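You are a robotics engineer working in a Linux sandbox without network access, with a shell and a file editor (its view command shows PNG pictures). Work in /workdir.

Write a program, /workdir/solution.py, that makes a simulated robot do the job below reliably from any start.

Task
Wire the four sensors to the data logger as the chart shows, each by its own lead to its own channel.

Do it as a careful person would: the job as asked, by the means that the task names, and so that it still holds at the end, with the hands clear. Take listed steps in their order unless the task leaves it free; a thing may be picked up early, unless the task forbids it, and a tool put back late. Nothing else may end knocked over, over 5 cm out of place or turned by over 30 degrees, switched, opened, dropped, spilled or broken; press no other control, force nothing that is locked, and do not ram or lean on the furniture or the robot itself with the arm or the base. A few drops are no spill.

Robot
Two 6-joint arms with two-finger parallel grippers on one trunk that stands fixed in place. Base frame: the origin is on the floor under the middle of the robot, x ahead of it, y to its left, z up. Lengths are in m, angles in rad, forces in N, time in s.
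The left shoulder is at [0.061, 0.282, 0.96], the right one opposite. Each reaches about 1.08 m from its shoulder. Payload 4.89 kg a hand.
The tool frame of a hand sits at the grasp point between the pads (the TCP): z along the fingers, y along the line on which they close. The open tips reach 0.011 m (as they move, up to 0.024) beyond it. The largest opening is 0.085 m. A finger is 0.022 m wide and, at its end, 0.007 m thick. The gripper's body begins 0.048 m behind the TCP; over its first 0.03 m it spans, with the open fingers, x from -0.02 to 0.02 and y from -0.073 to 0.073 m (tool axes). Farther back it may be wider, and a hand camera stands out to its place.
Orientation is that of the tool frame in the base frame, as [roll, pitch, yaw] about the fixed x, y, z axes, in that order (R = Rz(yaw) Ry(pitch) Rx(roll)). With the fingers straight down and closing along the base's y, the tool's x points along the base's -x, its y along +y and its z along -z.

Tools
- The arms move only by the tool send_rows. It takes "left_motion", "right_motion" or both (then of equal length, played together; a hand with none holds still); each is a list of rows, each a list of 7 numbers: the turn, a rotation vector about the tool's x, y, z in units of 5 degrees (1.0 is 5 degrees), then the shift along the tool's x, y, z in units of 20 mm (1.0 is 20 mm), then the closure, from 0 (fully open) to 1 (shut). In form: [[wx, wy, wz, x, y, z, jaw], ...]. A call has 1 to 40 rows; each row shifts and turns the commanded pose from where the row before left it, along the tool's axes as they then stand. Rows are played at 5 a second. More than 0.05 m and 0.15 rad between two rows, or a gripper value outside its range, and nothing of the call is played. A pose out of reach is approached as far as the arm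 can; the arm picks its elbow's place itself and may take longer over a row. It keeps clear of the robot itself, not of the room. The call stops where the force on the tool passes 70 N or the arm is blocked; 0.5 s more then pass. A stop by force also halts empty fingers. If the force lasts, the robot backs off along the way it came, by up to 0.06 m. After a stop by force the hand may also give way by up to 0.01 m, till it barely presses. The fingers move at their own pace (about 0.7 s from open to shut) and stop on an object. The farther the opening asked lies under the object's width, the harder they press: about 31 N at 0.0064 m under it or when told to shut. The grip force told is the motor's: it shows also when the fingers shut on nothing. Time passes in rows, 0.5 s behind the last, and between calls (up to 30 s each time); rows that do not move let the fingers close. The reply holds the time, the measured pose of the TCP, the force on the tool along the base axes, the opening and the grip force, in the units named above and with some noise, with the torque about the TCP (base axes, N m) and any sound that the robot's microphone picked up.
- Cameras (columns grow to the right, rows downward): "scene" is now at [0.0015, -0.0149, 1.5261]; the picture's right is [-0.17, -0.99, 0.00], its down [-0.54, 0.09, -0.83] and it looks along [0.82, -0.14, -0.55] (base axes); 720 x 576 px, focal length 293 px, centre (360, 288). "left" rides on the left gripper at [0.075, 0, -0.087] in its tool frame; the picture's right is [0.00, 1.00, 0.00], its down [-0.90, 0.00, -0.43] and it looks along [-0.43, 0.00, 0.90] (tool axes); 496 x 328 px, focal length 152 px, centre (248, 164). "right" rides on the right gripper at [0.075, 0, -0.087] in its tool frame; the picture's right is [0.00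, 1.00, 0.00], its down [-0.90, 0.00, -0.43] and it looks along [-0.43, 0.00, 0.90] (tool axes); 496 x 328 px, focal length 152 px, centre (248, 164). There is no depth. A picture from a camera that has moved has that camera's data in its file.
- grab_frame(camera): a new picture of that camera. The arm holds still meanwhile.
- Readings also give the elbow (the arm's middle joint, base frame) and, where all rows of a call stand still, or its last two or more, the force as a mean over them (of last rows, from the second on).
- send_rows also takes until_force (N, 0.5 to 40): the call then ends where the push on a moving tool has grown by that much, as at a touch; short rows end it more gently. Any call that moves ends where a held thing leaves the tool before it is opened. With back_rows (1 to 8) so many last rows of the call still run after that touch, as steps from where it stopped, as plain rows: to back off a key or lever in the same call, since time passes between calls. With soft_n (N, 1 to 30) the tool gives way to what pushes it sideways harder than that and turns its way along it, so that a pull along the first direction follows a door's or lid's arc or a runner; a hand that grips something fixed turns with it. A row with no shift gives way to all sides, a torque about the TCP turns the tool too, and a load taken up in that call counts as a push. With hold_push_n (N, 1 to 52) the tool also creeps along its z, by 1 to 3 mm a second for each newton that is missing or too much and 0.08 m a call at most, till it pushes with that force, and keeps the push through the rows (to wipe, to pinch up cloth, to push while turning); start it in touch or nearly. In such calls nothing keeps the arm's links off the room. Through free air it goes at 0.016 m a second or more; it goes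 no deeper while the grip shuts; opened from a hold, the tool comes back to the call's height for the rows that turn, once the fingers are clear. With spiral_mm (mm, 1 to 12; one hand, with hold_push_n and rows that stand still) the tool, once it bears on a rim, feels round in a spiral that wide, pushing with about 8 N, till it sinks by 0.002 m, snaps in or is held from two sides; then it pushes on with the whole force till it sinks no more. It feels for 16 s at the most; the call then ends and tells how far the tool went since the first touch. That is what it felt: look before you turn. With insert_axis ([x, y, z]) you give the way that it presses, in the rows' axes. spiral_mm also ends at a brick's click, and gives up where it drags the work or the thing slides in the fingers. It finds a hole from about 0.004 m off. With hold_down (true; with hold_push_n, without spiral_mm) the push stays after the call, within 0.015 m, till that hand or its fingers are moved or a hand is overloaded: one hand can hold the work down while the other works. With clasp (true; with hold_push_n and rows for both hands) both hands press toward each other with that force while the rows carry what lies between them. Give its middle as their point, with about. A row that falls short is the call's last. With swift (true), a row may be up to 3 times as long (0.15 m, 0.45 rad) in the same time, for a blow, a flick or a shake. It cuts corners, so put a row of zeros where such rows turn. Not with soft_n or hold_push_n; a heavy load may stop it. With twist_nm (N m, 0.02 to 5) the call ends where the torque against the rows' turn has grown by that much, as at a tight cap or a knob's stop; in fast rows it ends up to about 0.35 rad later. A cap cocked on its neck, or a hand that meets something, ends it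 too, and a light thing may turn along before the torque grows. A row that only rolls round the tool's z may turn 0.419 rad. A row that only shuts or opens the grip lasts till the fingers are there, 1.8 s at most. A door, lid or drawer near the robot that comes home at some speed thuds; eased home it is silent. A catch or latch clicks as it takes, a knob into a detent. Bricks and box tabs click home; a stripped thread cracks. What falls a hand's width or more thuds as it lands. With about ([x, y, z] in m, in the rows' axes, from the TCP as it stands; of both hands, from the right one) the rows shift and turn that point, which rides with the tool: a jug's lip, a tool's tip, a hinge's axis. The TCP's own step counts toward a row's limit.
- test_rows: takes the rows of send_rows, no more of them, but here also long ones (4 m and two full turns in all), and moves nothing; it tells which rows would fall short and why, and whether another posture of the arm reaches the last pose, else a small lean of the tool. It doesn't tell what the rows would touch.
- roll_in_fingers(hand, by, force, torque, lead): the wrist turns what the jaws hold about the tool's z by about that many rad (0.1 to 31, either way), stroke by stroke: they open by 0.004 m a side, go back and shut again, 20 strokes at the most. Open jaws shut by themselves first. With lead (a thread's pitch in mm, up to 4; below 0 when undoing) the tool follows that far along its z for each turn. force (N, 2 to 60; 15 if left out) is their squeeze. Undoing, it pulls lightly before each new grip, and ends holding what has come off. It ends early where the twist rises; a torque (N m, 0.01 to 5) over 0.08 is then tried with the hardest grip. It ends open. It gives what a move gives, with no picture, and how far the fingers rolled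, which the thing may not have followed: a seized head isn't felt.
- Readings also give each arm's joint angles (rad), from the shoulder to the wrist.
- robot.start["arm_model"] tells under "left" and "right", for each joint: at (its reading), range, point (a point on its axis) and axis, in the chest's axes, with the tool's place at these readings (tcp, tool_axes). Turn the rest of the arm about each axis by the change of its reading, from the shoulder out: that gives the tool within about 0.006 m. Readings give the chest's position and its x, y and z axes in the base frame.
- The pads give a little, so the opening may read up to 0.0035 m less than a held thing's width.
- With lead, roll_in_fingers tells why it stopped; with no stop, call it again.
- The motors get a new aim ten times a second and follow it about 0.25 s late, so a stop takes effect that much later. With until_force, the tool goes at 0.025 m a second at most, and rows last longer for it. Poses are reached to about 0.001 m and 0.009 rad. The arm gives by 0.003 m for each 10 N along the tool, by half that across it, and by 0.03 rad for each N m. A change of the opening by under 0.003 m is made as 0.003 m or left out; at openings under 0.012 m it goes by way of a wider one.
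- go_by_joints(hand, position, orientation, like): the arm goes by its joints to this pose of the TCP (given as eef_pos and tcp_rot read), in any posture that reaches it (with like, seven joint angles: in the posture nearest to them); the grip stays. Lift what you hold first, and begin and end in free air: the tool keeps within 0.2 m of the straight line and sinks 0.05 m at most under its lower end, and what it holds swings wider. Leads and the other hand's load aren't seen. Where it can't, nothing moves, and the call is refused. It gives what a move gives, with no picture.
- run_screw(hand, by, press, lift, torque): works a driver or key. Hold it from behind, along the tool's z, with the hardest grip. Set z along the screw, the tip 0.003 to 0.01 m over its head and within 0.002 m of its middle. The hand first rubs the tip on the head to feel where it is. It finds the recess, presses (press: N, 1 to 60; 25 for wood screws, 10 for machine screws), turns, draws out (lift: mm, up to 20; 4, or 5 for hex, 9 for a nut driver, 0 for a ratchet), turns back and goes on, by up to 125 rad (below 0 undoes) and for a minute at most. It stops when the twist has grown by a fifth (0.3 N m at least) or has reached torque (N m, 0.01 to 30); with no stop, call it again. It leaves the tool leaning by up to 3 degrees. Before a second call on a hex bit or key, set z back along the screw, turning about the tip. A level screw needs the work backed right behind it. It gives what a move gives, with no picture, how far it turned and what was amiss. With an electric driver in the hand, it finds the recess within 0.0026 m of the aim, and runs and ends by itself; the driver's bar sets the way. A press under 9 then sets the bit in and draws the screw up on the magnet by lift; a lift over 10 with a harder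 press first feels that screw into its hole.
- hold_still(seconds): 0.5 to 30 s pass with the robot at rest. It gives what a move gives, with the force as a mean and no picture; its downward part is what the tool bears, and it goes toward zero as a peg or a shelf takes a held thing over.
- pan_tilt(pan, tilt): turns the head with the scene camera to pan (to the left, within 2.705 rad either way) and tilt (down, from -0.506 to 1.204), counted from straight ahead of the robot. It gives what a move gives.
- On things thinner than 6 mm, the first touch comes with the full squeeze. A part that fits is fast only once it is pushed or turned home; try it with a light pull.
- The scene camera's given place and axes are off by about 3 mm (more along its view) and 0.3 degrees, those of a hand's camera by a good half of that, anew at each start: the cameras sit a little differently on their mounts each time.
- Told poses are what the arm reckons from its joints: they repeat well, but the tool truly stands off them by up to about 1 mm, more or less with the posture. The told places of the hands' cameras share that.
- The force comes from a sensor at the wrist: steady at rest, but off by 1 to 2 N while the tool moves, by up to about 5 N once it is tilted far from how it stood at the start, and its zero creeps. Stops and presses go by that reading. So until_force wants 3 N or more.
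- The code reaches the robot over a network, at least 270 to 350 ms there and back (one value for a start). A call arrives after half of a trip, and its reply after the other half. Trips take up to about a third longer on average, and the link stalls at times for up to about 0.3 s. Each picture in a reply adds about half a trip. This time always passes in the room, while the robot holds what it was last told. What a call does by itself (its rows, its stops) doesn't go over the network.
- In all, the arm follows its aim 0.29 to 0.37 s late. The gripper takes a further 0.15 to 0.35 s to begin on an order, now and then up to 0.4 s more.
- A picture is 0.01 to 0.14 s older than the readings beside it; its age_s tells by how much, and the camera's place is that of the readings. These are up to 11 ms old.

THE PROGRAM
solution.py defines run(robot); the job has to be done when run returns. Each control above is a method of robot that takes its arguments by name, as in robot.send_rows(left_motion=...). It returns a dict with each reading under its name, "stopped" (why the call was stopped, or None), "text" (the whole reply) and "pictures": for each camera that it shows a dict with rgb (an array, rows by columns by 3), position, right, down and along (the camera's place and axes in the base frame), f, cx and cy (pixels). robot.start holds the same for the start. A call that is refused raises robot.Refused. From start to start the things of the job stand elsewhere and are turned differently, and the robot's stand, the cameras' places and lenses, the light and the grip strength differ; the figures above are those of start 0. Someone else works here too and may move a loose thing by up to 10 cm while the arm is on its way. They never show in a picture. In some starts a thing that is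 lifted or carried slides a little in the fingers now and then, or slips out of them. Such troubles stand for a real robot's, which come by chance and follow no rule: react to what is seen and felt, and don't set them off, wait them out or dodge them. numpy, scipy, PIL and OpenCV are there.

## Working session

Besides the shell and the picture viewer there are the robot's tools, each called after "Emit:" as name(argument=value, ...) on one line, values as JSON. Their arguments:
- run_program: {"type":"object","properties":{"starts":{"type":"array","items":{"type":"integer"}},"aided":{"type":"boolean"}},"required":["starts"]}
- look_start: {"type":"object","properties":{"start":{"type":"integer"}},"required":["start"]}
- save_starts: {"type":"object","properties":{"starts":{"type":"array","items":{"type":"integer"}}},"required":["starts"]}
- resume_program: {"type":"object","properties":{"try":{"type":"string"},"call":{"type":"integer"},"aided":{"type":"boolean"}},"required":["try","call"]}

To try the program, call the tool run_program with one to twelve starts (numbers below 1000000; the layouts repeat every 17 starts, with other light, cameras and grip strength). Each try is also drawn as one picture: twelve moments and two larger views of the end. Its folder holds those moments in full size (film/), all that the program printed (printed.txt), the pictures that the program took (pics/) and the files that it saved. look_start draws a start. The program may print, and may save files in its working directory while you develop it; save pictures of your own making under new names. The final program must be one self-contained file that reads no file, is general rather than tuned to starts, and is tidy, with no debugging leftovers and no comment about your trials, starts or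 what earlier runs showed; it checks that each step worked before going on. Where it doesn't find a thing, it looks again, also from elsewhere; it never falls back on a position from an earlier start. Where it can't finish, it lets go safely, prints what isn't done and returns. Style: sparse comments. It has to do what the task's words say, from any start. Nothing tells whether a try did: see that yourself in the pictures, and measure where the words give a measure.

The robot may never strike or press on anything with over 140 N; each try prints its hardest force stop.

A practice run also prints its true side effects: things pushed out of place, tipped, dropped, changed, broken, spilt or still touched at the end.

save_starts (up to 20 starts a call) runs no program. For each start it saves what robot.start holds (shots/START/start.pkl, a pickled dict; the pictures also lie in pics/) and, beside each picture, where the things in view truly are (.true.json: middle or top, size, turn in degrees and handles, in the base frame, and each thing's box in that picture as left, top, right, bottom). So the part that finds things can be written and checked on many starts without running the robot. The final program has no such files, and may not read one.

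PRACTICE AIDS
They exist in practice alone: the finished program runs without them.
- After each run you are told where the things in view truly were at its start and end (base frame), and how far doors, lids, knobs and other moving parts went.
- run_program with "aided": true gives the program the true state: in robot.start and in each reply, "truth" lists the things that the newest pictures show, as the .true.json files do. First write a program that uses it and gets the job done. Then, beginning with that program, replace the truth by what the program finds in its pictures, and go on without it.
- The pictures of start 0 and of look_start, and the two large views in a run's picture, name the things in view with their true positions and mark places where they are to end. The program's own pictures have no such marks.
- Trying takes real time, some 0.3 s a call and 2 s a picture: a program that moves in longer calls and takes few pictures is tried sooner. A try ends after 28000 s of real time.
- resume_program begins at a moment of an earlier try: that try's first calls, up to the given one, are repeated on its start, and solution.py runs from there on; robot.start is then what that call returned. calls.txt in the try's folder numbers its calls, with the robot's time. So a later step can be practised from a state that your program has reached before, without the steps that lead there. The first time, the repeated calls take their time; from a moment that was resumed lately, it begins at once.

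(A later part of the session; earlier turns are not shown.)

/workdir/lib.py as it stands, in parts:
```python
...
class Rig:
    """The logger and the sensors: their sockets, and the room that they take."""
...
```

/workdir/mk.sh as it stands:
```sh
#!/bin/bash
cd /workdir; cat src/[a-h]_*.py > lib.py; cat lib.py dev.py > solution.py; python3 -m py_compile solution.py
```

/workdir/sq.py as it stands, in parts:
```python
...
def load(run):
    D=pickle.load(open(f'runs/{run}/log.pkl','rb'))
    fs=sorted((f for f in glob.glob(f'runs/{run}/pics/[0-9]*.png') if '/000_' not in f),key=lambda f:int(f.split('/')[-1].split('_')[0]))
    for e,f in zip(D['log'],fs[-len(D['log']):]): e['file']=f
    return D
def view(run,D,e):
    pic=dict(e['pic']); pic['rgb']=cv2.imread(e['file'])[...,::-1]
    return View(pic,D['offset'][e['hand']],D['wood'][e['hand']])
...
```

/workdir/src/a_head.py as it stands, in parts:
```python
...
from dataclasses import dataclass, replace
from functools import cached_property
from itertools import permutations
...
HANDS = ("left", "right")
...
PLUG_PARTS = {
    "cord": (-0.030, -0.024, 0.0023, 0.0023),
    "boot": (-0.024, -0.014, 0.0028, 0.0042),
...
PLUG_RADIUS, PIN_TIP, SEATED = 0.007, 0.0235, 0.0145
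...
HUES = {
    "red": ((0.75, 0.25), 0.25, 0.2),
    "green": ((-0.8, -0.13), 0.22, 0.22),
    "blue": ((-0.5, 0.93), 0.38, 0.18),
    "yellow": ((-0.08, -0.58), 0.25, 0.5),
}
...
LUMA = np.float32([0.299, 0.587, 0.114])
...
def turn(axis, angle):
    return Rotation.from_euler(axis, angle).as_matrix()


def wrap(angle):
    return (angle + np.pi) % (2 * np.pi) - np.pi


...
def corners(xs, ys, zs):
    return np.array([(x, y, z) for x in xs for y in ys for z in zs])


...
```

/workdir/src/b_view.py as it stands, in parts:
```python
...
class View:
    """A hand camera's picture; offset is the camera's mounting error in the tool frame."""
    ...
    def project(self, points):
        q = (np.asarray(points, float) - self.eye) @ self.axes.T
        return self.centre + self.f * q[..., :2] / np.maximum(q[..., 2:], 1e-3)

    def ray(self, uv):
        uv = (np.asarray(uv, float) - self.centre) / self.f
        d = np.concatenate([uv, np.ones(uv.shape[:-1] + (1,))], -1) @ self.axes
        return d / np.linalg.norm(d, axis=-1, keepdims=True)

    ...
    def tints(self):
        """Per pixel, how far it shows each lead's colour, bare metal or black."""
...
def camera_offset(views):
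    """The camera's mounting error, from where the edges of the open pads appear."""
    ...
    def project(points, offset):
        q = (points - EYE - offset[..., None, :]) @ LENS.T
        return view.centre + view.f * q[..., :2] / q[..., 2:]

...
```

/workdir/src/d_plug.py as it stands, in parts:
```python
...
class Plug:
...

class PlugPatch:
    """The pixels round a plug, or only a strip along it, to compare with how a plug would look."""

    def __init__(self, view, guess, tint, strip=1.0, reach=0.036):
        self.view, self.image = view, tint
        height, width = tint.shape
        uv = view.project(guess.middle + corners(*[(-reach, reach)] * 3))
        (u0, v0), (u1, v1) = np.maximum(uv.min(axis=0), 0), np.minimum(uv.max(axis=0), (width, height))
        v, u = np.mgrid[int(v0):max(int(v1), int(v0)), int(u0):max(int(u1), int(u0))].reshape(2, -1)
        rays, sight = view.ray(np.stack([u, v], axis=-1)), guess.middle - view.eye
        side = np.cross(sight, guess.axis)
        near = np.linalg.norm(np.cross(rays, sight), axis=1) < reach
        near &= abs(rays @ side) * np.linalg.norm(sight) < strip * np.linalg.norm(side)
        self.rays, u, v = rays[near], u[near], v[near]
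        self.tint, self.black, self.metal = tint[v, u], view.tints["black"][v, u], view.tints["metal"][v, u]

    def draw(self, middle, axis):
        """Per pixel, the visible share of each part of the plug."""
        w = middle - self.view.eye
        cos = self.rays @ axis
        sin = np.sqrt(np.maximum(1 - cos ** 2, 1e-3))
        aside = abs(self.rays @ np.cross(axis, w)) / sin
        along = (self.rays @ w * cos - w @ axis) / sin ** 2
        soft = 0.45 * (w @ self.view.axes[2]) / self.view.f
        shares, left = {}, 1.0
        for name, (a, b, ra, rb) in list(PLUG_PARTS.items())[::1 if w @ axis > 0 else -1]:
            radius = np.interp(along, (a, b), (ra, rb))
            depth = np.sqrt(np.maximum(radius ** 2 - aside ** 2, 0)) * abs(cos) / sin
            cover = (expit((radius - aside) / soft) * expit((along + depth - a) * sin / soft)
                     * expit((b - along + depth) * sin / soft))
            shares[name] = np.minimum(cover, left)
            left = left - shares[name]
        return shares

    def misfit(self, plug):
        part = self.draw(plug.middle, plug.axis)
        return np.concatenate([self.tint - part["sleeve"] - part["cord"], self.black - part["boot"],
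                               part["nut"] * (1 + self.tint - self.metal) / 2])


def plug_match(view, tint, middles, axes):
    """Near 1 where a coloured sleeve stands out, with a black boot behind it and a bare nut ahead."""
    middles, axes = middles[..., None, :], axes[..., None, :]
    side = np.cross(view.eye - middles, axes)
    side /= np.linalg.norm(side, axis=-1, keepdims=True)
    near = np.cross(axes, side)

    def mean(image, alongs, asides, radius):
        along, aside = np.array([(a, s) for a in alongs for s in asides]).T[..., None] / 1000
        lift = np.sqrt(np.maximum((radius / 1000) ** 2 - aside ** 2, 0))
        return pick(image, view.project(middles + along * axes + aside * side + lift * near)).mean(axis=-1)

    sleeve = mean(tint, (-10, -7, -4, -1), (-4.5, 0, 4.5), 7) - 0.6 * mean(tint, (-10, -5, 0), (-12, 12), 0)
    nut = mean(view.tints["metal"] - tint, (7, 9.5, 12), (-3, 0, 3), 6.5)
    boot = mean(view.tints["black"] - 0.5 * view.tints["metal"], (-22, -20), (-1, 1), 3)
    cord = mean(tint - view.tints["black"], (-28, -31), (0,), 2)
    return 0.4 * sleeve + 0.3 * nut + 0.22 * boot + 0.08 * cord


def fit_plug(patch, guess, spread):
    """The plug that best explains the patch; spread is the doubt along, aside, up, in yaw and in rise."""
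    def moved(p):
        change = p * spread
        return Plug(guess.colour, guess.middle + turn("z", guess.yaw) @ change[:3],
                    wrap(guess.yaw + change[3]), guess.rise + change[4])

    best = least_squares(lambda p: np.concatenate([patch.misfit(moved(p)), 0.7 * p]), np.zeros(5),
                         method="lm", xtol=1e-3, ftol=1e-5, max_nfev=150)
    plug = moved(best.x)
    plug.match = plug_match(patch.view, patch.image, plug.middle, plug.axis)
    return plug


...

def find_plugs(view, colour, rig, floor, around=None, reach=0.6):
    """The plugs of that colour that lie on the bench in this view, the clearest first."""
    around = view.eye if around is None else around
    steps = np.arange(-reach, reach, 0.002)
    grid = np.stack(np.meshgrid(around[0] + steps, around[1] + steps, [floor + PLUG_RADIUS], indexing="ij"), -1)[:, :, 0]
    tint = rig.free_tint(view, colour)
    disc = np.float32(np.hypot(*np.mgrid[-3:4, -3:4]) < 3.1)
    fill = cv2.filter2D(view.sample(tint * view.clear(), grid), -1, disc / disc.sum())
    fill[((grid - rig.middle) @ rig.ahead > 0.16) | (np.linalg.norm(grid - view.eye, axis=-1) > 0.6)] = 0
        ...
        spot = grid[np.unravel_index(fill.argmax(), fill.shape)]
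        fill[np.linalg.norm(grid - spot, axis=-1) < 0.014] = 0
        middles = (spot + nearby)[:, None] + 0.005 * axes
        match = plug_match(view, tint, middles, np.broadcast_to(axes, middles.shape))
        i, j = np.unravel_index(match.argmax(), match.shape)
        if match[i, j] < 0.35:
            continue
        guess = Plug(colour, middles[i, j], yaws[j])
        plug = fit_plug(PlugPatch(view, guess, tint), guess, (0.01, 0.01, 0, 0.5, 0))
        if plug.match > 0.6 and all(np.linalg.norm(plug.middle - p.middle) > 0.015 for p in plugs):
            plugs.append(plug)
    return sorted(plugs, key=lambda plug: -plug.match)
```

View /workdir/v/a.png

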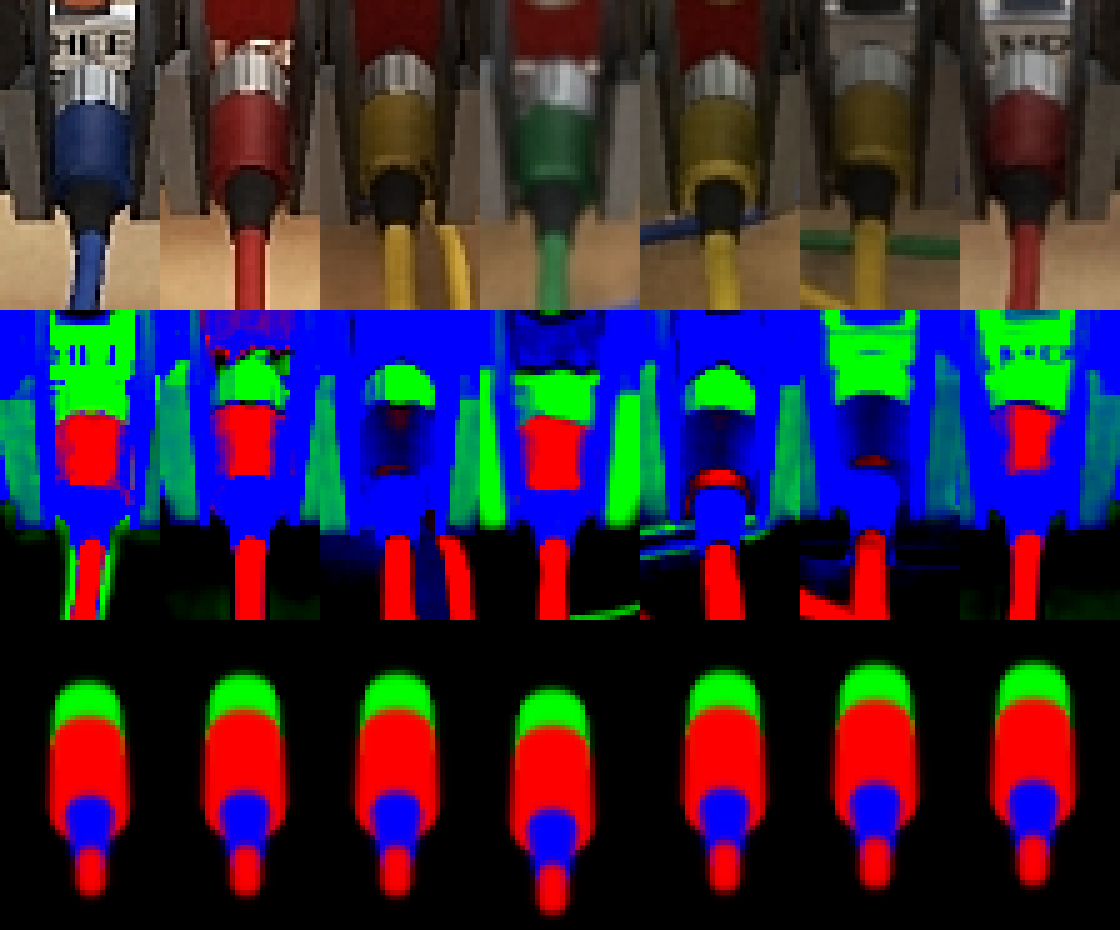

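```bash
cd /workdir; python3 - <<'E'
s=open('src/d_plug.py').read()
a=s.index('class PlugPatch:'); b=s.index('    def draw(self')
s=s[:a]+'''class PlugPatch:
    """The pixels round a plug, or only a strip along it, to compare with how a plug would look."""

    def __init__(self, view, guess, strip=1.0, reach=0.036):
        self.view = view
        height, width = view.rgb.shape[:2]
        uv = view.project(guess.middle + corners(*[(-reach, reach)] * 3))
        (u0, v0), (u1, v1) = np.maximum(uv.min(axis=0), 0), np.minimum(uv.max(axis=0), (width, height))
        v, u = np.mgrid[int(v0):max(int(v1), int(v0)), int(u0):max(int(u1), int(u0))].reshape(2, -1)
        rays, sight = view.ray(np.stack([u, v], axis=-1)), guess.middle - view.eye
        side = np.cross(sight, guess.axis)
        near = np.linalg.norm(np.cross(rays, sight), axis=1) < reach
        near &= abs(rays @ side) * np.linalg.norm(sight) < strip * np.linalg.norm(side)
        self.rays, self.pixels = rays[near], (v[near], u[near])
        self.ahead = self.rays @ np.cross(side, sight) > 0

'''+s[b:]
s=s.replace("def draw(self, middle, axis):","def draw(self, plug):").replace("        w = middle - self.view.eye\n","        w, axis = plug.middle - self.view.eye, plug.axis\n")
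a=s.index('    def misfit(self'); b=s.index('def plug_match')
s=s[:a]+'''    def tint_misfit(self, plug, tint):
        part = self.draw(plug)
        return np.concatenate([tint[self.pixels] - part["sleeve"] - part["cord"],
                               self.view.tints["black"][self.pixels] - part["boot"]])

    def paint(self, plug):
        """The colours that suit the plug's parts best, and what they leave unexplained."""
        part = self.draw(plug)
        rest = 1 - sum(part.values())
        shares = np.column_stack([*part.values(), rest * self.ahead, rest * ~self.ahead])
        seen = np.sqrt(self.view.rgb[self.pixels] / self.view.wood)
        colours = np.linalg.solve(shares.T @ shares + 0.01 * np.eye(6), shares.T @ seen)
        return dict(zip(part, colours ** 2)), 3 * (seen - shares @ colours).ravel()


'''+s[b:]
a=s.index('def fit_plug'); b=s.index('def find_plugs')
s=s[:a]+'''def fit_plug(misfit, guess, spread, along=0.0):
    """The plug with the least misfit; spread is the guess's doubt along, aside, up, in yaw and in rise."""
    def moved(p):
        change = p * spread
        return Plug(guess.colour, guess.middle + turn("z", guess.yaw) @ change[:3],
                    wrap(guess.yaw + change[3]), guess.rise + change[4])

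    return moved(least_squares(lambda p: np.concatenate([misfit(moved(p)), 0.7 * p]), [along / spread[0], 0, 0, 0, 0],
                               method="lm", xtol=1e-3, ftol=1e-5, max_nfev=150).x)


def follow_plug(view, guess, spread):
    """The plug on about the line of the guess, as in the fingers or in a socket, or None."""
    patch = PlugPatch(view, guess, strip=0.004, reach=0.027)
    along = min(np.linspace(-0.012, 0.012, 25), key=lambda s: np.sum(
        patch.paint(replace(guess, middle=guess.middle + s * guess.axis))[1] ** 2))
    plug = fit_plug(lambda p: patch.paint(p)[1], guess, spread, along)
    colours, _ = patch.paint(plug)
    plug.colours = colours
    return plug


'''+s[b:]
s=s.replace('''        plug = fit_plug(PlugPatch(view, guess, tint), guess, (0.01, 0.01, 0, 0.5, 0))
''','''        plug = fit_plug(partial(PlugPatch(view, guess).tint_misfit, tint=tint), guess, (0.01, 0.01, 0, 0.5, 0))
        plug.match = plug_match(view, tint, plug.middle, plug.axis)
''')
open('src/d_plug.py','w').write(s)
s=open('src/a_head.py').read()
s=s.replace("import cached_property","import cached_property, partial").replace('"cord": (-0.030,','"cord": (-0.032,')
open('src/a_head.py','w').write(s)
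E
./mk.sh; cat > t12.py <<'E'
from sq import *
np.set_printoptions(precision=1,suppress=True,linewidth=200)
H=[];S=[];C={}
for run in sys.argv[1:] or ['008_start4','009_start0','009_start1','009_start2','009_start3']:
    D=load(run); rig=Rig(D['rows']['left'],D['rows']['right'])
    if run<'010': D['offset']={h:camera_offset([View(dict(e['pic'],rgb=view(run,D,e).rgb)) for e in D['log'] if e['hand']==h and 'wire' in e['tags'] and ('hover' in e['tags'] or 'views' in e['tags'])][:6]) for h in HANDS}
    for e in D['log']:
        if 'plug_in' in e['tags'] or 'check_seat' in e['tags']:
            h,c=e['end']; v=view(run,D,e); s=D['sockets'][e['end']]
            T=[np.array(t['centre']) for t in e['truth'] if t['name']==c+' plug']
            if not T: continue
            t=min(T,key=lambda t:np.linalg.norm(t-s))
            if 'plug_in' in e['tags']:
                g=Plug(c,v.tcp+v.R@[-0.006,0,0.0205],0.0); p=follow_plug(v,g,(0.003,0.001,0.001,0.02,0.1))
                H.append([*(p.middle-t)*1e3,np.degrees(p.rise)]); 
                if abs(H[-1][0])>3 or abs(H[-1][3])>8: print(run,e['n'],'held',e['end'],np.array(H[-1]),(g.middle-t)*1e3)
            else:
                g=Plug(c,s-[SEATED,0,0],0.0); p=follow_plug(v,g,(0.005,0.002,0,0,0))
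                S.append([*(p.middle-t)*1e3,(p.middle-g.middle)[0]*1e3])
                if abs(S[-1][0])>3: print(run,e['n'],'seat',e['end'],np.array(S[-1]))
            k=p.colours; l=np.log(k['sleeve']+0.02); a,b=l[0]-l[1],l[2]-l[1]; (ca,cb),_,_=HUES[c]
            C.setdefault(c,[]).append([100*(a*ca+b*cb)/(ca*ca+cb*cb),100*(a*cb-b*ca)/(ca*ca+cb*cb),100*k['boot']@LUMA,100*k['sleeve']@LUMA,100*k['nut']@LUMA])
for X in (H,S,*C.values()): X=np.array(X); print(len(X),X.mean(0),X.std(0),X.min(0),X.max(0))
E
python3 t12.py
```

```text
008_start4 25 held ('right', 'blue') [-4.5 -0.3  3.2 -1.1] [-1.2 -0.4  1.6]
008_start4 47 held ('left', 'green') [-3.7 -1.3  2.   1.4] [-1.1 -0.9  1.2]
008_start4 57 seat ('left', 'green') [10.4  0.8  0.9 12.7]
008_start4 69 held ('right', 'yellow') [-5.6  0.5  4.6 -0.1] [-1.9  0.3  1.5]
008_start4 90 held ('left', 'yellow') [-6.3 -1.1  4.7 -2.5] [-1.7 -1.1  1.2]
008_start4 111 held ('left', 'blue') [-5.3 -0.4  3.1 -1.5] [-0.9 -0.2  1.1]
008_start4 131 held ('left', 'red') [-4.1 -0.9  3.6 -0.6] [-0.6 -0.8  2.1]
008_start4 140 seat ('left', 'red') [10.8  0.4  1.  12.4]
008_start4 153 held ('right', 'green') [-4.7 -0.1  3.2 -3. ] [-1.1  0.1  1.4]
009_start0 204 held ('right', 'red') [-3.1  1.7  1.5 -1.1] [-1.   1.6  0.8]
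009_start0 307 held ('right', 'yellow') [-4.1  1.8  6.7 12. ] [-2.7  1.5  4.4]
009_start0 347 held ('right', 'blue') [-3.   2.1  1.7 15.2] [0.3 1.8 3. ]
009_start0 484 held ('right', 'yellow') [-5.4 -0.5  2.8 -5.1] [0.1 2.6 3.2]
009_start1 57 seat ('left', 'red') [13.5 -0.6 -0.7 12.7]
009_start1 79 seat ('left', 'yellow') [ 3.4 -1.8 -0.5  3. ]
009_start1 128 seat ('left', 'green') [ 3.9 -0.5 -0.9  2.8]
009_start1 141 held ('right', 'yellow') [ 3.6 -0.3  2.3 17.6] [ 0.2 -0.4  1.1]
009_start1 193 seat ('left', 'blue') [13.  -0.2  1.  11.8]
009_start2 96 held ('left', 'yellow') [-3.   0.8  0.8 -0.8] [1.3 0.9 0.4]
009_start2 202 held ('right', 'yellow') [ 0.4  0.9  2.1 10.6] [-1.8  0.9  0.1]
009_start3 103 seat ('left', 'green') [11.4  1.  -0.  10.6]
009_start3 197 seat ('left', 'red') [10.4  1.2 -0.9  9.8]
009_start3 219 seat ('left', 'yellow') [ 3.   1.  -0.5  2. ]
009_start3 251 seat ('left', 'blue') [11.9  0.7 -0.3 10.7]
40 [-1.4  0.2  1.3  1.2] [2.4 0.9 1.7 4.6] [-6.3 -1.7 -1.  -5.1] [ 3.6  2.1  6.7 17.6]
34 [ 2.8  0.4 -0.7  3.4] [4.7 0.8 0.8 4.8] [-2.2 -1.8 -2.  -1.4] [13.5  1.7  1.  12.7]
17 [98.9 -2.7 21.6 43.7 78.2] [12.9  3.5 15.9 15.4 24.5] [67.7 -8.4 13.  25.4 28.8] [115.5   3.4  65.3  64.2 104.5]
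16 [95.4  2.2 24.1 51.  78.6] [19.8  7.9 20.8 18.2 24.9] [41.2 -7.5 12.  25.2 26.5] [120.5  22.3  85.8  77.6 103.9]
20 [97.6 -5.4 14.9 81.5 78.2] [22.6  6.4  3.9 28.7 17.2] [ 42.2 -15.9   9.7  44.9  42.3] [120.1   7.3  26.8 124.  106.1]
21 [98.4 -1.6 20.6 37.9 77.5] [20.9  8.8 14.2 14.5 25.4] [ 43.2 -25.6   9.4  20.8  21.5] [125.4   9.5  62.7  59.9 110.1]
```

```bash
cd /workdir; ls; ls runs; wc -l src/*.py dev.py; cat src/a_head.py src/b_view.py
```

```text
__pycache__
brief.sh
camtrue.pkl
core0.py
dev.py
exp1.py
exp2.py
lib.py
mk.sh
mont.py
mot.py
pc.py
pics
runs
setup.pkl
shots
solution.py
sq.py
src
start0
t1.py
t10.py
t11.py
t12.py
t13.py
t2.py
t3.py
t4.py
t5.py
t6.py
t7.py
t8.py
t9.py
util.py
v
zoom.py
002_start1
003_start0
004_start0
005_start1
005_start5
006_start0
006_start1
006_start2
006_start3
006_start4
006_start5
006_start6
006_start7
006_start8
007_start1
007_start2
008_start4
009_start0
009_start1
009_start2
009_start3
010_start4
   85 src/a_head.py
   97 src/b_view.py
  125 src/c_rig.py
  136 src/d_plug.py
   93 src/e_grasp.py
   62 src/f_arms.py
  260 src/h_job.py
   46 dev.py
  904 total
"""Wire the four sensors to the data logger as the channel chart shows."""
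from collections import Counter
from dataclasses import dataclass, replace
from functools import cached_property, partial
from itertools import permutations

import cv2
import numpy as np
from scipy.ndimage import map_coordinates
from scipy.optimize import least_squares, minimize
from scipy.spatial import cKDTree
from scipy.spatial.transform import Rotation
from scipy.special import expit

HANDS = ("left", "right")
UP = np.array([0.0, 0.0, 1.0])
BENCH = 0.74
STROKE, PAD = 0.085, 0.022
TRAVEL = 0.115
PITCH = 0.21
GRIP_BACK = 0.006

# The hand camera in the tool frame: its place, then its right, down and along.
EYE = np.array([0.075, 0.0, -0.087])
LENS = np.array([[0.0, 1.0, 0.0], [-0.9023, 0.0, -0.431], [-0.431, 0.0, 0.9023]])

# A plug along its axis, measured from its middle: from, to, radius at either end.
PLUG_PARTS = {
    "cord": (-0.032, -0.024, 0.0023, 0.0023),
    "boot": (-0.024, -0.014, 0.0028, 0.0042),
    "sleeve": (-0.014, 0.0035, 0.0069, 0.0069),
    "nut": (0.0035, 0.014, 0.0065, 0.0065),
}
PLUG_RADIUS, PIN_TIP, SEATED = 0.007, 0.0235, 0.0145
SOCKET_HEIGHT = 0.048

# Against the bench top: log chroma (red/green, blue/green), the share of it from which a tint
# counts, and the least brightness.
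HUES = {
    "red": ((0.75, 0.25), 0.25, 0.2),
    "green": ((-0.8, -0.13), 0.22, 0.22),
    "blue": ((-0.5, 0.93), 0.38, 0.18),
    "yellow": ((-0.08, -0.58), 0.25, 0.5),
}
GREY = (-0.2, 0.3)
LUMA = np.float32([0.299, 0.587, 0.114])


def heading(yaw, rise=0.0):
    return np.array([np.cos(yaw) * np.cos(rise), np.sin(yaw) * np.cos(rise), np.sin(rise)])


def turn(axis, angle):
    return Rotation.from_euler(axis, angle).as_matrix()


def wrap(angle):
    return (angle + np.pi) % (2 * np.pi) - np.pi


def tool(yaw=0.0, pitch=0.0, roll=0.0):
    """Fingers down with the camera trailing; pitch swings the tips ahead, roll to the left."""
    return turn("z", yaw) @ turn("x", roll) @ turn("y", -pitch) @ np.diag([-1.0, 1.0, -1.0])


def ramp(values, zero, one):
    return np.float32(np.clip((values - zero) / (one - zero), 0, 1))


def corners(xs, ys, zs):
    return np.array([(x, y, z) for x in xs for y in ys for z in zs])


def climb(score, start, step):
    """The local maximum of score near start, and its height."""
    simplex = np.vstack([start, start + step * np.eye(len(start))])
    best = minimize(lambda p: -score(p), start, method="Nelder-Mead",
                    options={"initial_simplex": simplex, "xatol": step / 30, "fatol": 1e-2})
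    return best.x, -best.fun


def pick(image, uv):
    return map_coordinates(image, [uv[..., 1], uv[..., 0]], order=1, mode="nearest")


# ---------------------------------------------------------------- pictures

class View:
    """A hand camera's picture; offset is the camera's mounting error in the tool frame."""

    def __init__(self, picture, offset=np.zeros(3), wood=None):
        self.rgb = np.asarray(picture["rgb"], np.float32)
        self.axes = np.array([picture["right"], picture["down"], picture["along"]], float)
        self.R = self.axes.T @ LENS
        self.tcp = np.array(picture["position"], float) - self.R @ EYE
        self.eye = self.tcp + self.R @ (EYE + offset)
        self.f = float(picture["f"])
        self.centre = np.array([picture["cx"], picture["cy"]]) - 0.5
        self.wood = wood

    def project(self, points):
        q = (np.asarray(points, float) - self.eye) @ self.axes.T
        return self.centre + self.f * q[..., :2] / np.maximum(q[..., 2:], 1e-3)

    def ray(self, uv):
        uv = (np.asarray(uv, float) - self.centre) / self.f
        d = np.concatenate([uv, np.ones(uv.shape[:-1] + (1,))], -1) @ self.axes
        return d / np.linalg.norm(d, axis=-1, keepdims=True)

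    def at_height(self, uv, z):
        d = self.ray(uv)
        return self.eye + d * ((z - self.eye[2]) / d[..., 2])[..., None]

    def sample(self, image, points):
        uv = self.project(points).astype(np.float32)
        return cv2.remap(image, uv[..., 0], uv[..., 1], cv2.INTER_LINEAR)

    def outline(self, points):
        mask = np.zeros(self.rgb.shape[:2], np.uint8)
        hull = cv2.convexHull(np.int32(np.clip(self.project(points), -2000, 2000) * 16))
        return cv2.fillConvexPoly(mask, hull, 1, cv2.LINE_8, 4)

    def clear(self):
        """The part of the picture that the open gripper leaves free."""
        mask = np.ones(self.rgb.shape[:2], np.uint8)
        half = np.array([(0, 254), (46, 254), (46, 200), (51, 181), (74, 181), (102, 218),
                         (132, 226), (250, 326), (250, 330), (0, 330)])
        for side in (1, -1):
            cv2.fillPoly(mask, [np.int32(half * [side, 1] + [self.centre[0] + 0.5, 0])], 0)
        return mask

    def wood_colour(self):
        r, g, b = self.rgb.transpose(2, 0, 1)
        woody = (r > 1.05 * g) & (g > 1.12 * b) & (r < 1.8 * g) & (g < 2.2 * b) & (r > 70)
        woody &= self.clear() > 0
        return np.median(self.rgb[woody], axis=0) if woody.sum() > 2000 else None

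    @cached_property
    def tints(self):
        """Per pixel, how far it shows each lead's colour, bare metal or black."""
        log = np.log(cv2.GaussianBlur(self.rgb, (0, 0), 0.9) / self.wood + 0.05)
        a, b = log[..., 0] - log[..., 1], log[..., 2] - log[..., 1]
        light = cv2.GaussianBlur(self.rgb @ LUMA, (0, 0), 0.5) / (self.wood @ LUMA)
        tints = {}
        for colour, ((ca, cb), begin, dimmest) in HUES.items():
            size = np.hypot(ca, cb)
            along, off = (a * ca + b * cb) / size, np.abs(a * cb - b * ca) / size
            tints[colour] = (ramp(along / size, begin, begin + 0.4) * ramp(light, dimmest, 1.5 * dimmest)
                             * ramp(0.45 * along - off, -0.12, 0.0))
        tints["any"] = np.max(list(tints.values()), axis=0)
        tints["black"] = ramp(light, 0.6, 0.25) * (1 - tints["any"])
        tints["metal"] = ramp(np.hypot(a - GREY[0], b - GREY[1]), 0.32, 0.14) * (1 - tints["black"])
        return tints


def camera_offset(views):
    """The camera's mounting error, from where the edges of the open pads appear."""
    view = views[0]
    grey = cv2.GaussianBlur(np.mean([v.rgb.mean(axis=2) for v in views], axis=0), (0, 0), 0.8)
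    down, right = np.gradient(grey)

    def project(points, offset):
        q = (points - EYE - offset[..., None, :]) @ LENS.T
        return view.centre + view.f * q[..., :2] / q[..., 2:]

    edges = (((0.011, 0.048, 0.0094), (0.011, 0.0435, 0.0094)),
             ((0.009, 0.0425, 0.0094), (-0.009, 0.0425, 0.0094)),
             ((-0.011, 0.0425, 0.006), (-0.011, 0.0425, -0.021)))
    lines = np.array([np.linspace(a, b, 10) * [1, side, 1] for a, b in edges for side in (1, -1)])
    du, dv = np.diff(project(lines[:, [0, -1]], np.zeros(3)), axis=1)[:, 0].T
    nu, nv = np.array([-dv, du])[..., None] * (np.sign(lines[:, 0, 1]) / np.hypot(du, dv))[:, None]

    def contrast(offset):
        uv = project(lines, offset[..., None, :])
        steps = (pick(right, uv) * nu + pick(down, uv) * nv).mean(axis=-1)
        return 10 * np.sqrt(np.maximum(steps, 0)).mean(axis=-1)

    steps = np.linspace(-0.008, 0.008, 17)
    grid = corners(steps, steps, steps)
    return climb(contrast, grid[contrast(grid).argmax()], 0.0005)[0]
```

```bash
cd /workdir; cat src/c_rig.py src/d_plug.py
```

```text
# ---------------------------------------------------------------- logger and sensors

def find_logger(views):
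    """The foot of the middle of the logger's face and the way into it, or None."""
    masks, seeds = [], []
    for view in views:
        r, g, b = cv2.GaussianBlur(view.rgb, (0, 0), 0.8).transpose(2, 0, 1)
        red = np.uint8((r > 1.7 * g + 8) & (r > 1.7 * b + 8) & (g - b < 0.17 * r))
        solid = cv2.morphologyEx(red, cv2.MORPH_OPEN, np.ones((5, 5), np.uint8))
        red &= cv2.dilate(solid, np.ones((9, 9), np.uint8))
        red = cv2.morphologyEx(red, cv2.MORPH_CLOSE, np.ones((9, 9), np.uint8)) & view.clear()
        masks.append((view, red, view.clear()))
        _, _, stats, middles = cv2.connectedComponentsWithStats(red)
        for area, middle in zip(stats[1:, cv2.CC_STAT_AREA], middles[1:]):
            if area > 200 and view.ray(middle)[2] < -0.15:
                seeds.append(view.at_height(middle, BENCH + 0.055))
    box = corners((0.001, 0.067), (-0.1, 0.1), (0.005, 0.081))

    def overlap(p):
        points = box @ turn("z", 5 * p[2]).T + [p[0], p[1], BENCH]
        both, either = 0, 1
        for view, red, clear in masks:
            shape = view.outline(points)
            near = cv2.dilate(shape, np.ones((15, 15), np.uint8))
            both += np.count_nonzero(shape & red)
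            either += np.count_nonzero(shape & clear | near & red)
        return both / either

    fits = [climb(overlap, np.array([x - 0.02, y, 0.0]), 0.02)
            for x, y, _ in seeds if 0.4 < x < 1.1 and abs(y) < 0.8]
    if not fits:
        return None
    (x, y, yaw), quality = max(fits, key=lambda fit: fit[1])
    return (np.array([x, y, BENCH]), 5 * yaw) if quality > 0.6 else None


def find_sockets(views, foot, yaw, span, count, radius):
    """Left to right, the count roundest spots of the upright plane through foot, or None."""
    ahead, left = heading(yaw), heading(yaw + np.pi / 2)
    images = [np.sqrt(cv2.GaussianBlur(v.rgb, (0, 0), 0.6)) for v in views]
    reach = int(radius * 1000)
    distance = np.hypot(*np.mgrid[-reach - 1:reach + 2, -reach - 1:reach + 2])
    rings = [np.float32(np.clip(1 - abs(distance - r), 0, 1)) for r in range(1, reach + 1)]
    rings = [ring / ring.sum() for ring in rings]

    def round_map(image):
        means = np.array([cv2.filter2D(image, -1, ring) for ring in rings])
        total = cv2.filter2D(image * image, -1, sum(rings) / reach) - means.mean(axis=0) ** 2
        return means.var(axis=0).sum(axis=-1) / (total.sum(axis=-1) + 0.05)

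    angles = np.linspace(0, 2 * np.pi, 32, endpoint=False)[:, None]
    disc = np.linspace(0.001, radius, 14)[:, None, None] * (np.cos(angles) * left + np.sin(angles) * UP)

    def roundness(point):
        shares = []
        for view, image in zip(views, images):
            uv = view.project(point + disc)
            colours = np.array([pick(image[..., k], uv) for k in range(3)])
            shares.append(colours.mean(axis=2).var(axis=1).sum() / (colours.var(axis=(1, 2)).sum() + 0.05))
        return np.mean(shares)

    xs, ys = np.arange(-0.026, 0.0261, 0.002), np.arange(*span, 0.001)
    zs = SOCKET_HEIGHT + np.arange(-0.02, 0.0201, 0.001)
    wall = foot + ys[:, None] * left + zs[:, None, None] * UP
    scores = np.array([np.mean([round_map(v.sample(image, wall + x * ahead))
                                for v, image in zip(views, images)], axis=0) for x in xs])
    scores[:, :12] = scores[:, -12:] = 0
    spots = []
    for _ in range(3 * count):
        i, j, k = np.unravel_index(scores.argmax(), scores.shape)
        scores[:, :, abs(ys - ys[k]) < 0.006] = 0
        spots.append(climb(roundness, wall[j, k] + xs[i] * ahead, 0.001))
    sockets = []
    for point, quality in sorted(spots, key=lambda spot: -spot[1]):
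        if quality > 0.55 and len(sockets) < count and all(abs((point - s) @ left) > 0.025 for s in sockets):
            sockets.append(point)
    if len(sockets) < count:
        return None
    sockets = np.array(sorted(sockets, key=lambda s: -s @ left))
    row = np.linspace(sockets[0], sockets[-1], count)
    return sockets if np.abs(sockets - row).max() < 0.004 else None


class Rig:
    """The logger and the sensors: their sockets, and the room that they take."""

    def __init__(self, channels, sensors):
        self.sockets = {"left": channels, "right": sensors}
        self.yaw = {hand: np.arctan2(*(row[0] - row[-1])[1::-1]) - np.pi / 2
                    for hand, row in self.sockets.items()}
        self.floor = {hand: row[:, 2].mean() - SOCKET_HEIGHT for hand, row in self.sockets.items()}
        self.middle = (channels[0] + sensors[-1]) / 2
        self.ahead = heading(np.mean(list(self.yaw.values())))
        self.left = np.cross(UP, self.ahead)
        # Each block: a socket, its yaw, the extent about that socket and the colours that it shows.
        logger = channels[2], self.yaw["left"]
        self.blocks = [(*logger, (-0.002, 0.07), 0.101, (-0.043, 0.035), ("red",)),
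                       (*logger, (-0.003, 0.08), 0.113, (-0.048, -0.042), ())]
        for socket in sensors:
            sensor = socket, self.yaw["right"]
            self.blocks += [(*sensor, (-0.003, 0.003), 0.035, (-0.048, -0.012), ()),
                            (*sensor, (-0.004, 0.058), 0.037, (-0.048, -0.042), ()),
                            (*sensor, (-0.001, 0.15), 0.017, (-0.012, 0.014), tuple(HUES)),
                            (*sensor, (0.008, 0.06), 0.014, (0.0, 0.034), ())]

    def add_plug(self, socket, yaw, colour):
        self.blocks.append((socket, yaw, (-0.04, 0.0), 0.008, (-0.008, 0.008), (colour,)))

    def hits(self, points, margin=0.003):
        """Whether any of the points lies in or under a block."""
        for socket, yaw, (near, far), half, (_, top), _ in self.blocks:
            x, y, z = ((points - socket) @ turn("z", yaw)).T
            if np.any((x > near - margin) & (x < far + margin) & (abs(y) < half + margin) & (z < top + margin)):
                return True
        return False

    def free_tint(self, view, colour):
        """The view's tint of that colour, without what the rig shows of it."""
        hidden = np.zeros(view.rgb.shape[:2], np.uint8)
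        for socket, yaw, xs, half, zs, colours in self.blocks:
            if colour in colours:
                hidden |= view.outline(socket + corners(xs, (-half, half), zs) @ turn("z", yaw).T)
        return view.tints[colour] * (1 - cv2.dilate(hidden, np.ones((3, 3), np.uint8)))


# ---------------------------------------------------------------- plugs

@dataclass
class Plug:
    colour: str
    middle: np.ndarray
    yaw: float
    rise: float = 0.0
    match: float = 0.0

    @property
    def axis(self):
        return heading(self.yaw, self.rise)


class PlugPatch:
    """The pixels round a plug, or only a strip along it, to compare with how a plug would look."""

    def __init__(self, view, guess, strip=1.0, reach=0.036):
        self.view = view
        height, width = view.rgb.shape[:2]
        uv = view.project(guess.middle + corners(*[(-reach, reach)] * 3))
        (u0, v0), (u1, v1) = np.maximum(uv.min(axis=0), 0), np.minimum(uv.max(axis=0), (width, height))
        v, u = np.mgrid[int(v0):max(int(v1), int(v0)), int(u0):max(int(u1), int(u0))].reshape(2, -1)
        rays, sight = view.ray(np.stack([u, v], axis=-1)), guess.middle - view.eye
        side = np.cross(sight, guess.axis)
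        near = np.linalg.norm(np.cross(rays, sight), axis=1) < reach
        near &= abs(rays @ side) * np.linalg.norm(sight) < strip * np.linalg.norm(side)
        self.rays, self.pixels = rays[near], (v[near], u[near])
        self.ahead = self.rays @ np.cross(side, sight) > 0

    def draw(self, plug):
        """Per pixel, the visible share of each part of the plug."""
        w, axis = plug.middle - self.view.eye, plug.axis
        cos = self.rays @ axis
        sin = np.sqrt(np.maximum(1 - cos ** 2, 1e-3))
        aside = abs(self.rays @ np.cross(axis, w)) / sin
        along = (self.rays @ w * cos - w @ axis) / sin ** 2
        soft = 0.45 * (w @ self.view.axes[2]) / self.view.f
        shares, left = {}, 1.0
        for name, (a, b, ra, rb) in list(PLUG_PARTS.items())[::1 if w @ axis > 0 else -1]:
            radius = np.interp(along, (a, b), (ra, rb))
            depth = np.sqrt(np.maximum(radius ** 2 - aside ** 2, 0)) * abs(cos) / sin
            cover = (expit((radius - aside) / soft) * expit((along + depth - a) * sin / soft)
                     * expit((b - along + depth) * sin / soft))
            shares[name] = np.minimum(cover, left)
            left = left - shares[name]
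        return shares

    def tint_misfit(self, plug, tint):
        part = self.draw(plug)
        return np.concatenate([tint[self.pixels] - part["sleeve"] - part["cord"],
                               self.view.tints["black"][self.pixels] - part["boot"]])

    def paint(self, plug):
        """The colours that suit the plug's parts best, and what they leave unexplained."""
        part = self.draw(plug)
        rest = 1 - sum(part.values())
        shares = np.column_stack([*part.values(), rest * self.ahead, rest * ~self.ahead])
        seen = np.sqrt(self.view.rgb[self.pixels] / self.view.wood)
        colours = np.linalg.solve(shares.T @ shares + 0.01 * np.eye(6), shares.T @ seen)
        return dict(zip(part, colours ** 2)), 3 * (seen - shares @ colours).ravel()


def plug_match(view, tint, middles, axes):
    """Near 1 where a coloured sleeve stands out, with a black boot behind it and a bare nut ahead."""
    middles, axes = middles[..., None, :], axes[..., None, :]
    side = np.cross(view.eye - middles, axes)
    side /= np.linalg.norm(side, axis=-1, keepdims=True)
    near = np.cross(axes, side)

    def mean(image, alongs, asides, radius):
        along, aside = np.array([(a, s) for a in alongs for s in asides]).T[..., None] / 1000
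        lift = np.sqrt(np.maximum((radius / 1000) ** 2 - aside ** 2, 0))
        return pick(image, view.project(middles + along * axes + aside * side + lift * near)).mean(axis=-1)

    sleeve = mean(tint, (-10, -7, -4, -1), (-4.5, 0, 4.5), 7) - 0.6 * mean(tint, (-10, -5, 0), (-12, 12), 0)
    nut = mean(view.tints["metal"] - tint, (7, 9.5, 12), (-3, 0, 3), 6.5)
    boot = mean(view.tints["black"] - 0.5 * view.tints["metal"], (-22, -20), (-1, 1), 3)
    cord = mean(tint - view.tints["black"], (-28, -31), (0,), 2)
    return 0.4 * sleeve + 0.3 * nut + 0.22 * boot + 0.08 * cord


def fit_plug(misfit, guess, spread, along=0.0):
    """The plug with the least misfit; spread is the guess's doubt along, aside, up, in yaw and in rise."""
    def moved(p):
        change = p * spread
        return Plug(guess.colour, guess.middle + turn("z", guess.yaw) @ change[:3],
                    wrap(guess.yaw + change[3]), guess.rise + change[4])

    return moved(least_squares(lambda p: np.concatenate([misfit(moved(p)), 0.7 * p]), [along / spread[0], 0, 0, 0, 0],
                               method="lm", xtol=1e-3, ftol=1e-5, max_nfev=150).x)


def follow_plug(view, guess, spread):
    """The plug on about the line of the guess, as in the fingers or in a socket, or None."""
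    patch = PlugPatch(view, guess, strip=0.004, reach=0.027)
    along = min(np.linspace(-0.012, 0.012, 25), key=lambda s: np.sum(
        patch.paint(replace(guess, middle=guess.middle + s * guess.axis))[1] ** 2))
    plug = fit_plug(lambda p: patch.paint(p)[1], guess, spread, along)
    colours, _ = patch.paint(plug)
    plug.colours = colours
    return plug


def find_plugs(view, colour, rig, floor, around=None, reach=0.6):
    """The plugs of that colour that lie on the bench in this view, the clearest first."""
    around = view.eye if around is None else around
    steps = np.arange(-reach, reach, 0.002)
    grid = np.stack(np.meshgrid(around[0] + steps, around[1] + steps, [floor + PLUG_RADIUS], indexing="ij"), -1)[:, :, 0]
    tint = rig.free_tint(view, colour)
    disc = np.float32(np.hypot(*np.mgrid[-3:4, -3:4]) < 3.1)
    fill = cv2.filter2D(view.sample(tint * view.clear(), grid), -1, disc / disc.sum())
    fill[((grid - rig.middle) @ rig.ahead > 0.16) | (np.linalg.norm(grid - view.eye, axis=-1) > 0.6)] = 0
    yaws = np.arange(24) * np.pi / 12
    axes = np.array([heading(yaw) for yaw in yaws])
    nearby = corners(*[np.linspace(-0.008, 0.008, 9)] * 2, [0.0])
    plugs = []
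    for _ in range(12):
        if fill.max() < 0.45:
            break
        spot = grid[np.unravel_index(fill.argmax(), fill.shape)]
        fill[np.linalg.norm(grid - spot, axis=-1) < 0.014] = 0
        middles = (spot + nearby)[:, None] + 0.005 * axes
        match = plug_match(view, tint, middles, np.broadcast_to(axes, middles.shape))
        i, j = np.unravel_index(match.argmax(), match.shape)
        if match[i, j] < 0.35:
            continue
        guess = Plug(colour, middles[i, j], yaws[j])
        plug = fit_plug(partial(PlugPatch(view, guess).tint_misfit, tint=tint), guess, (0.01, 0.01, 0, 0.5, 0))
        plug.match = plug_match(view, tint, plug.middle, plug.axis)
        if plug.match > 0.6 and all(np.linalg.norm(plug.middle - p.middle) > 0.015 for p in plugs):
            plugs.append(plug)
    return sorted(plugs, key=lambda plug: -plug.match)
```

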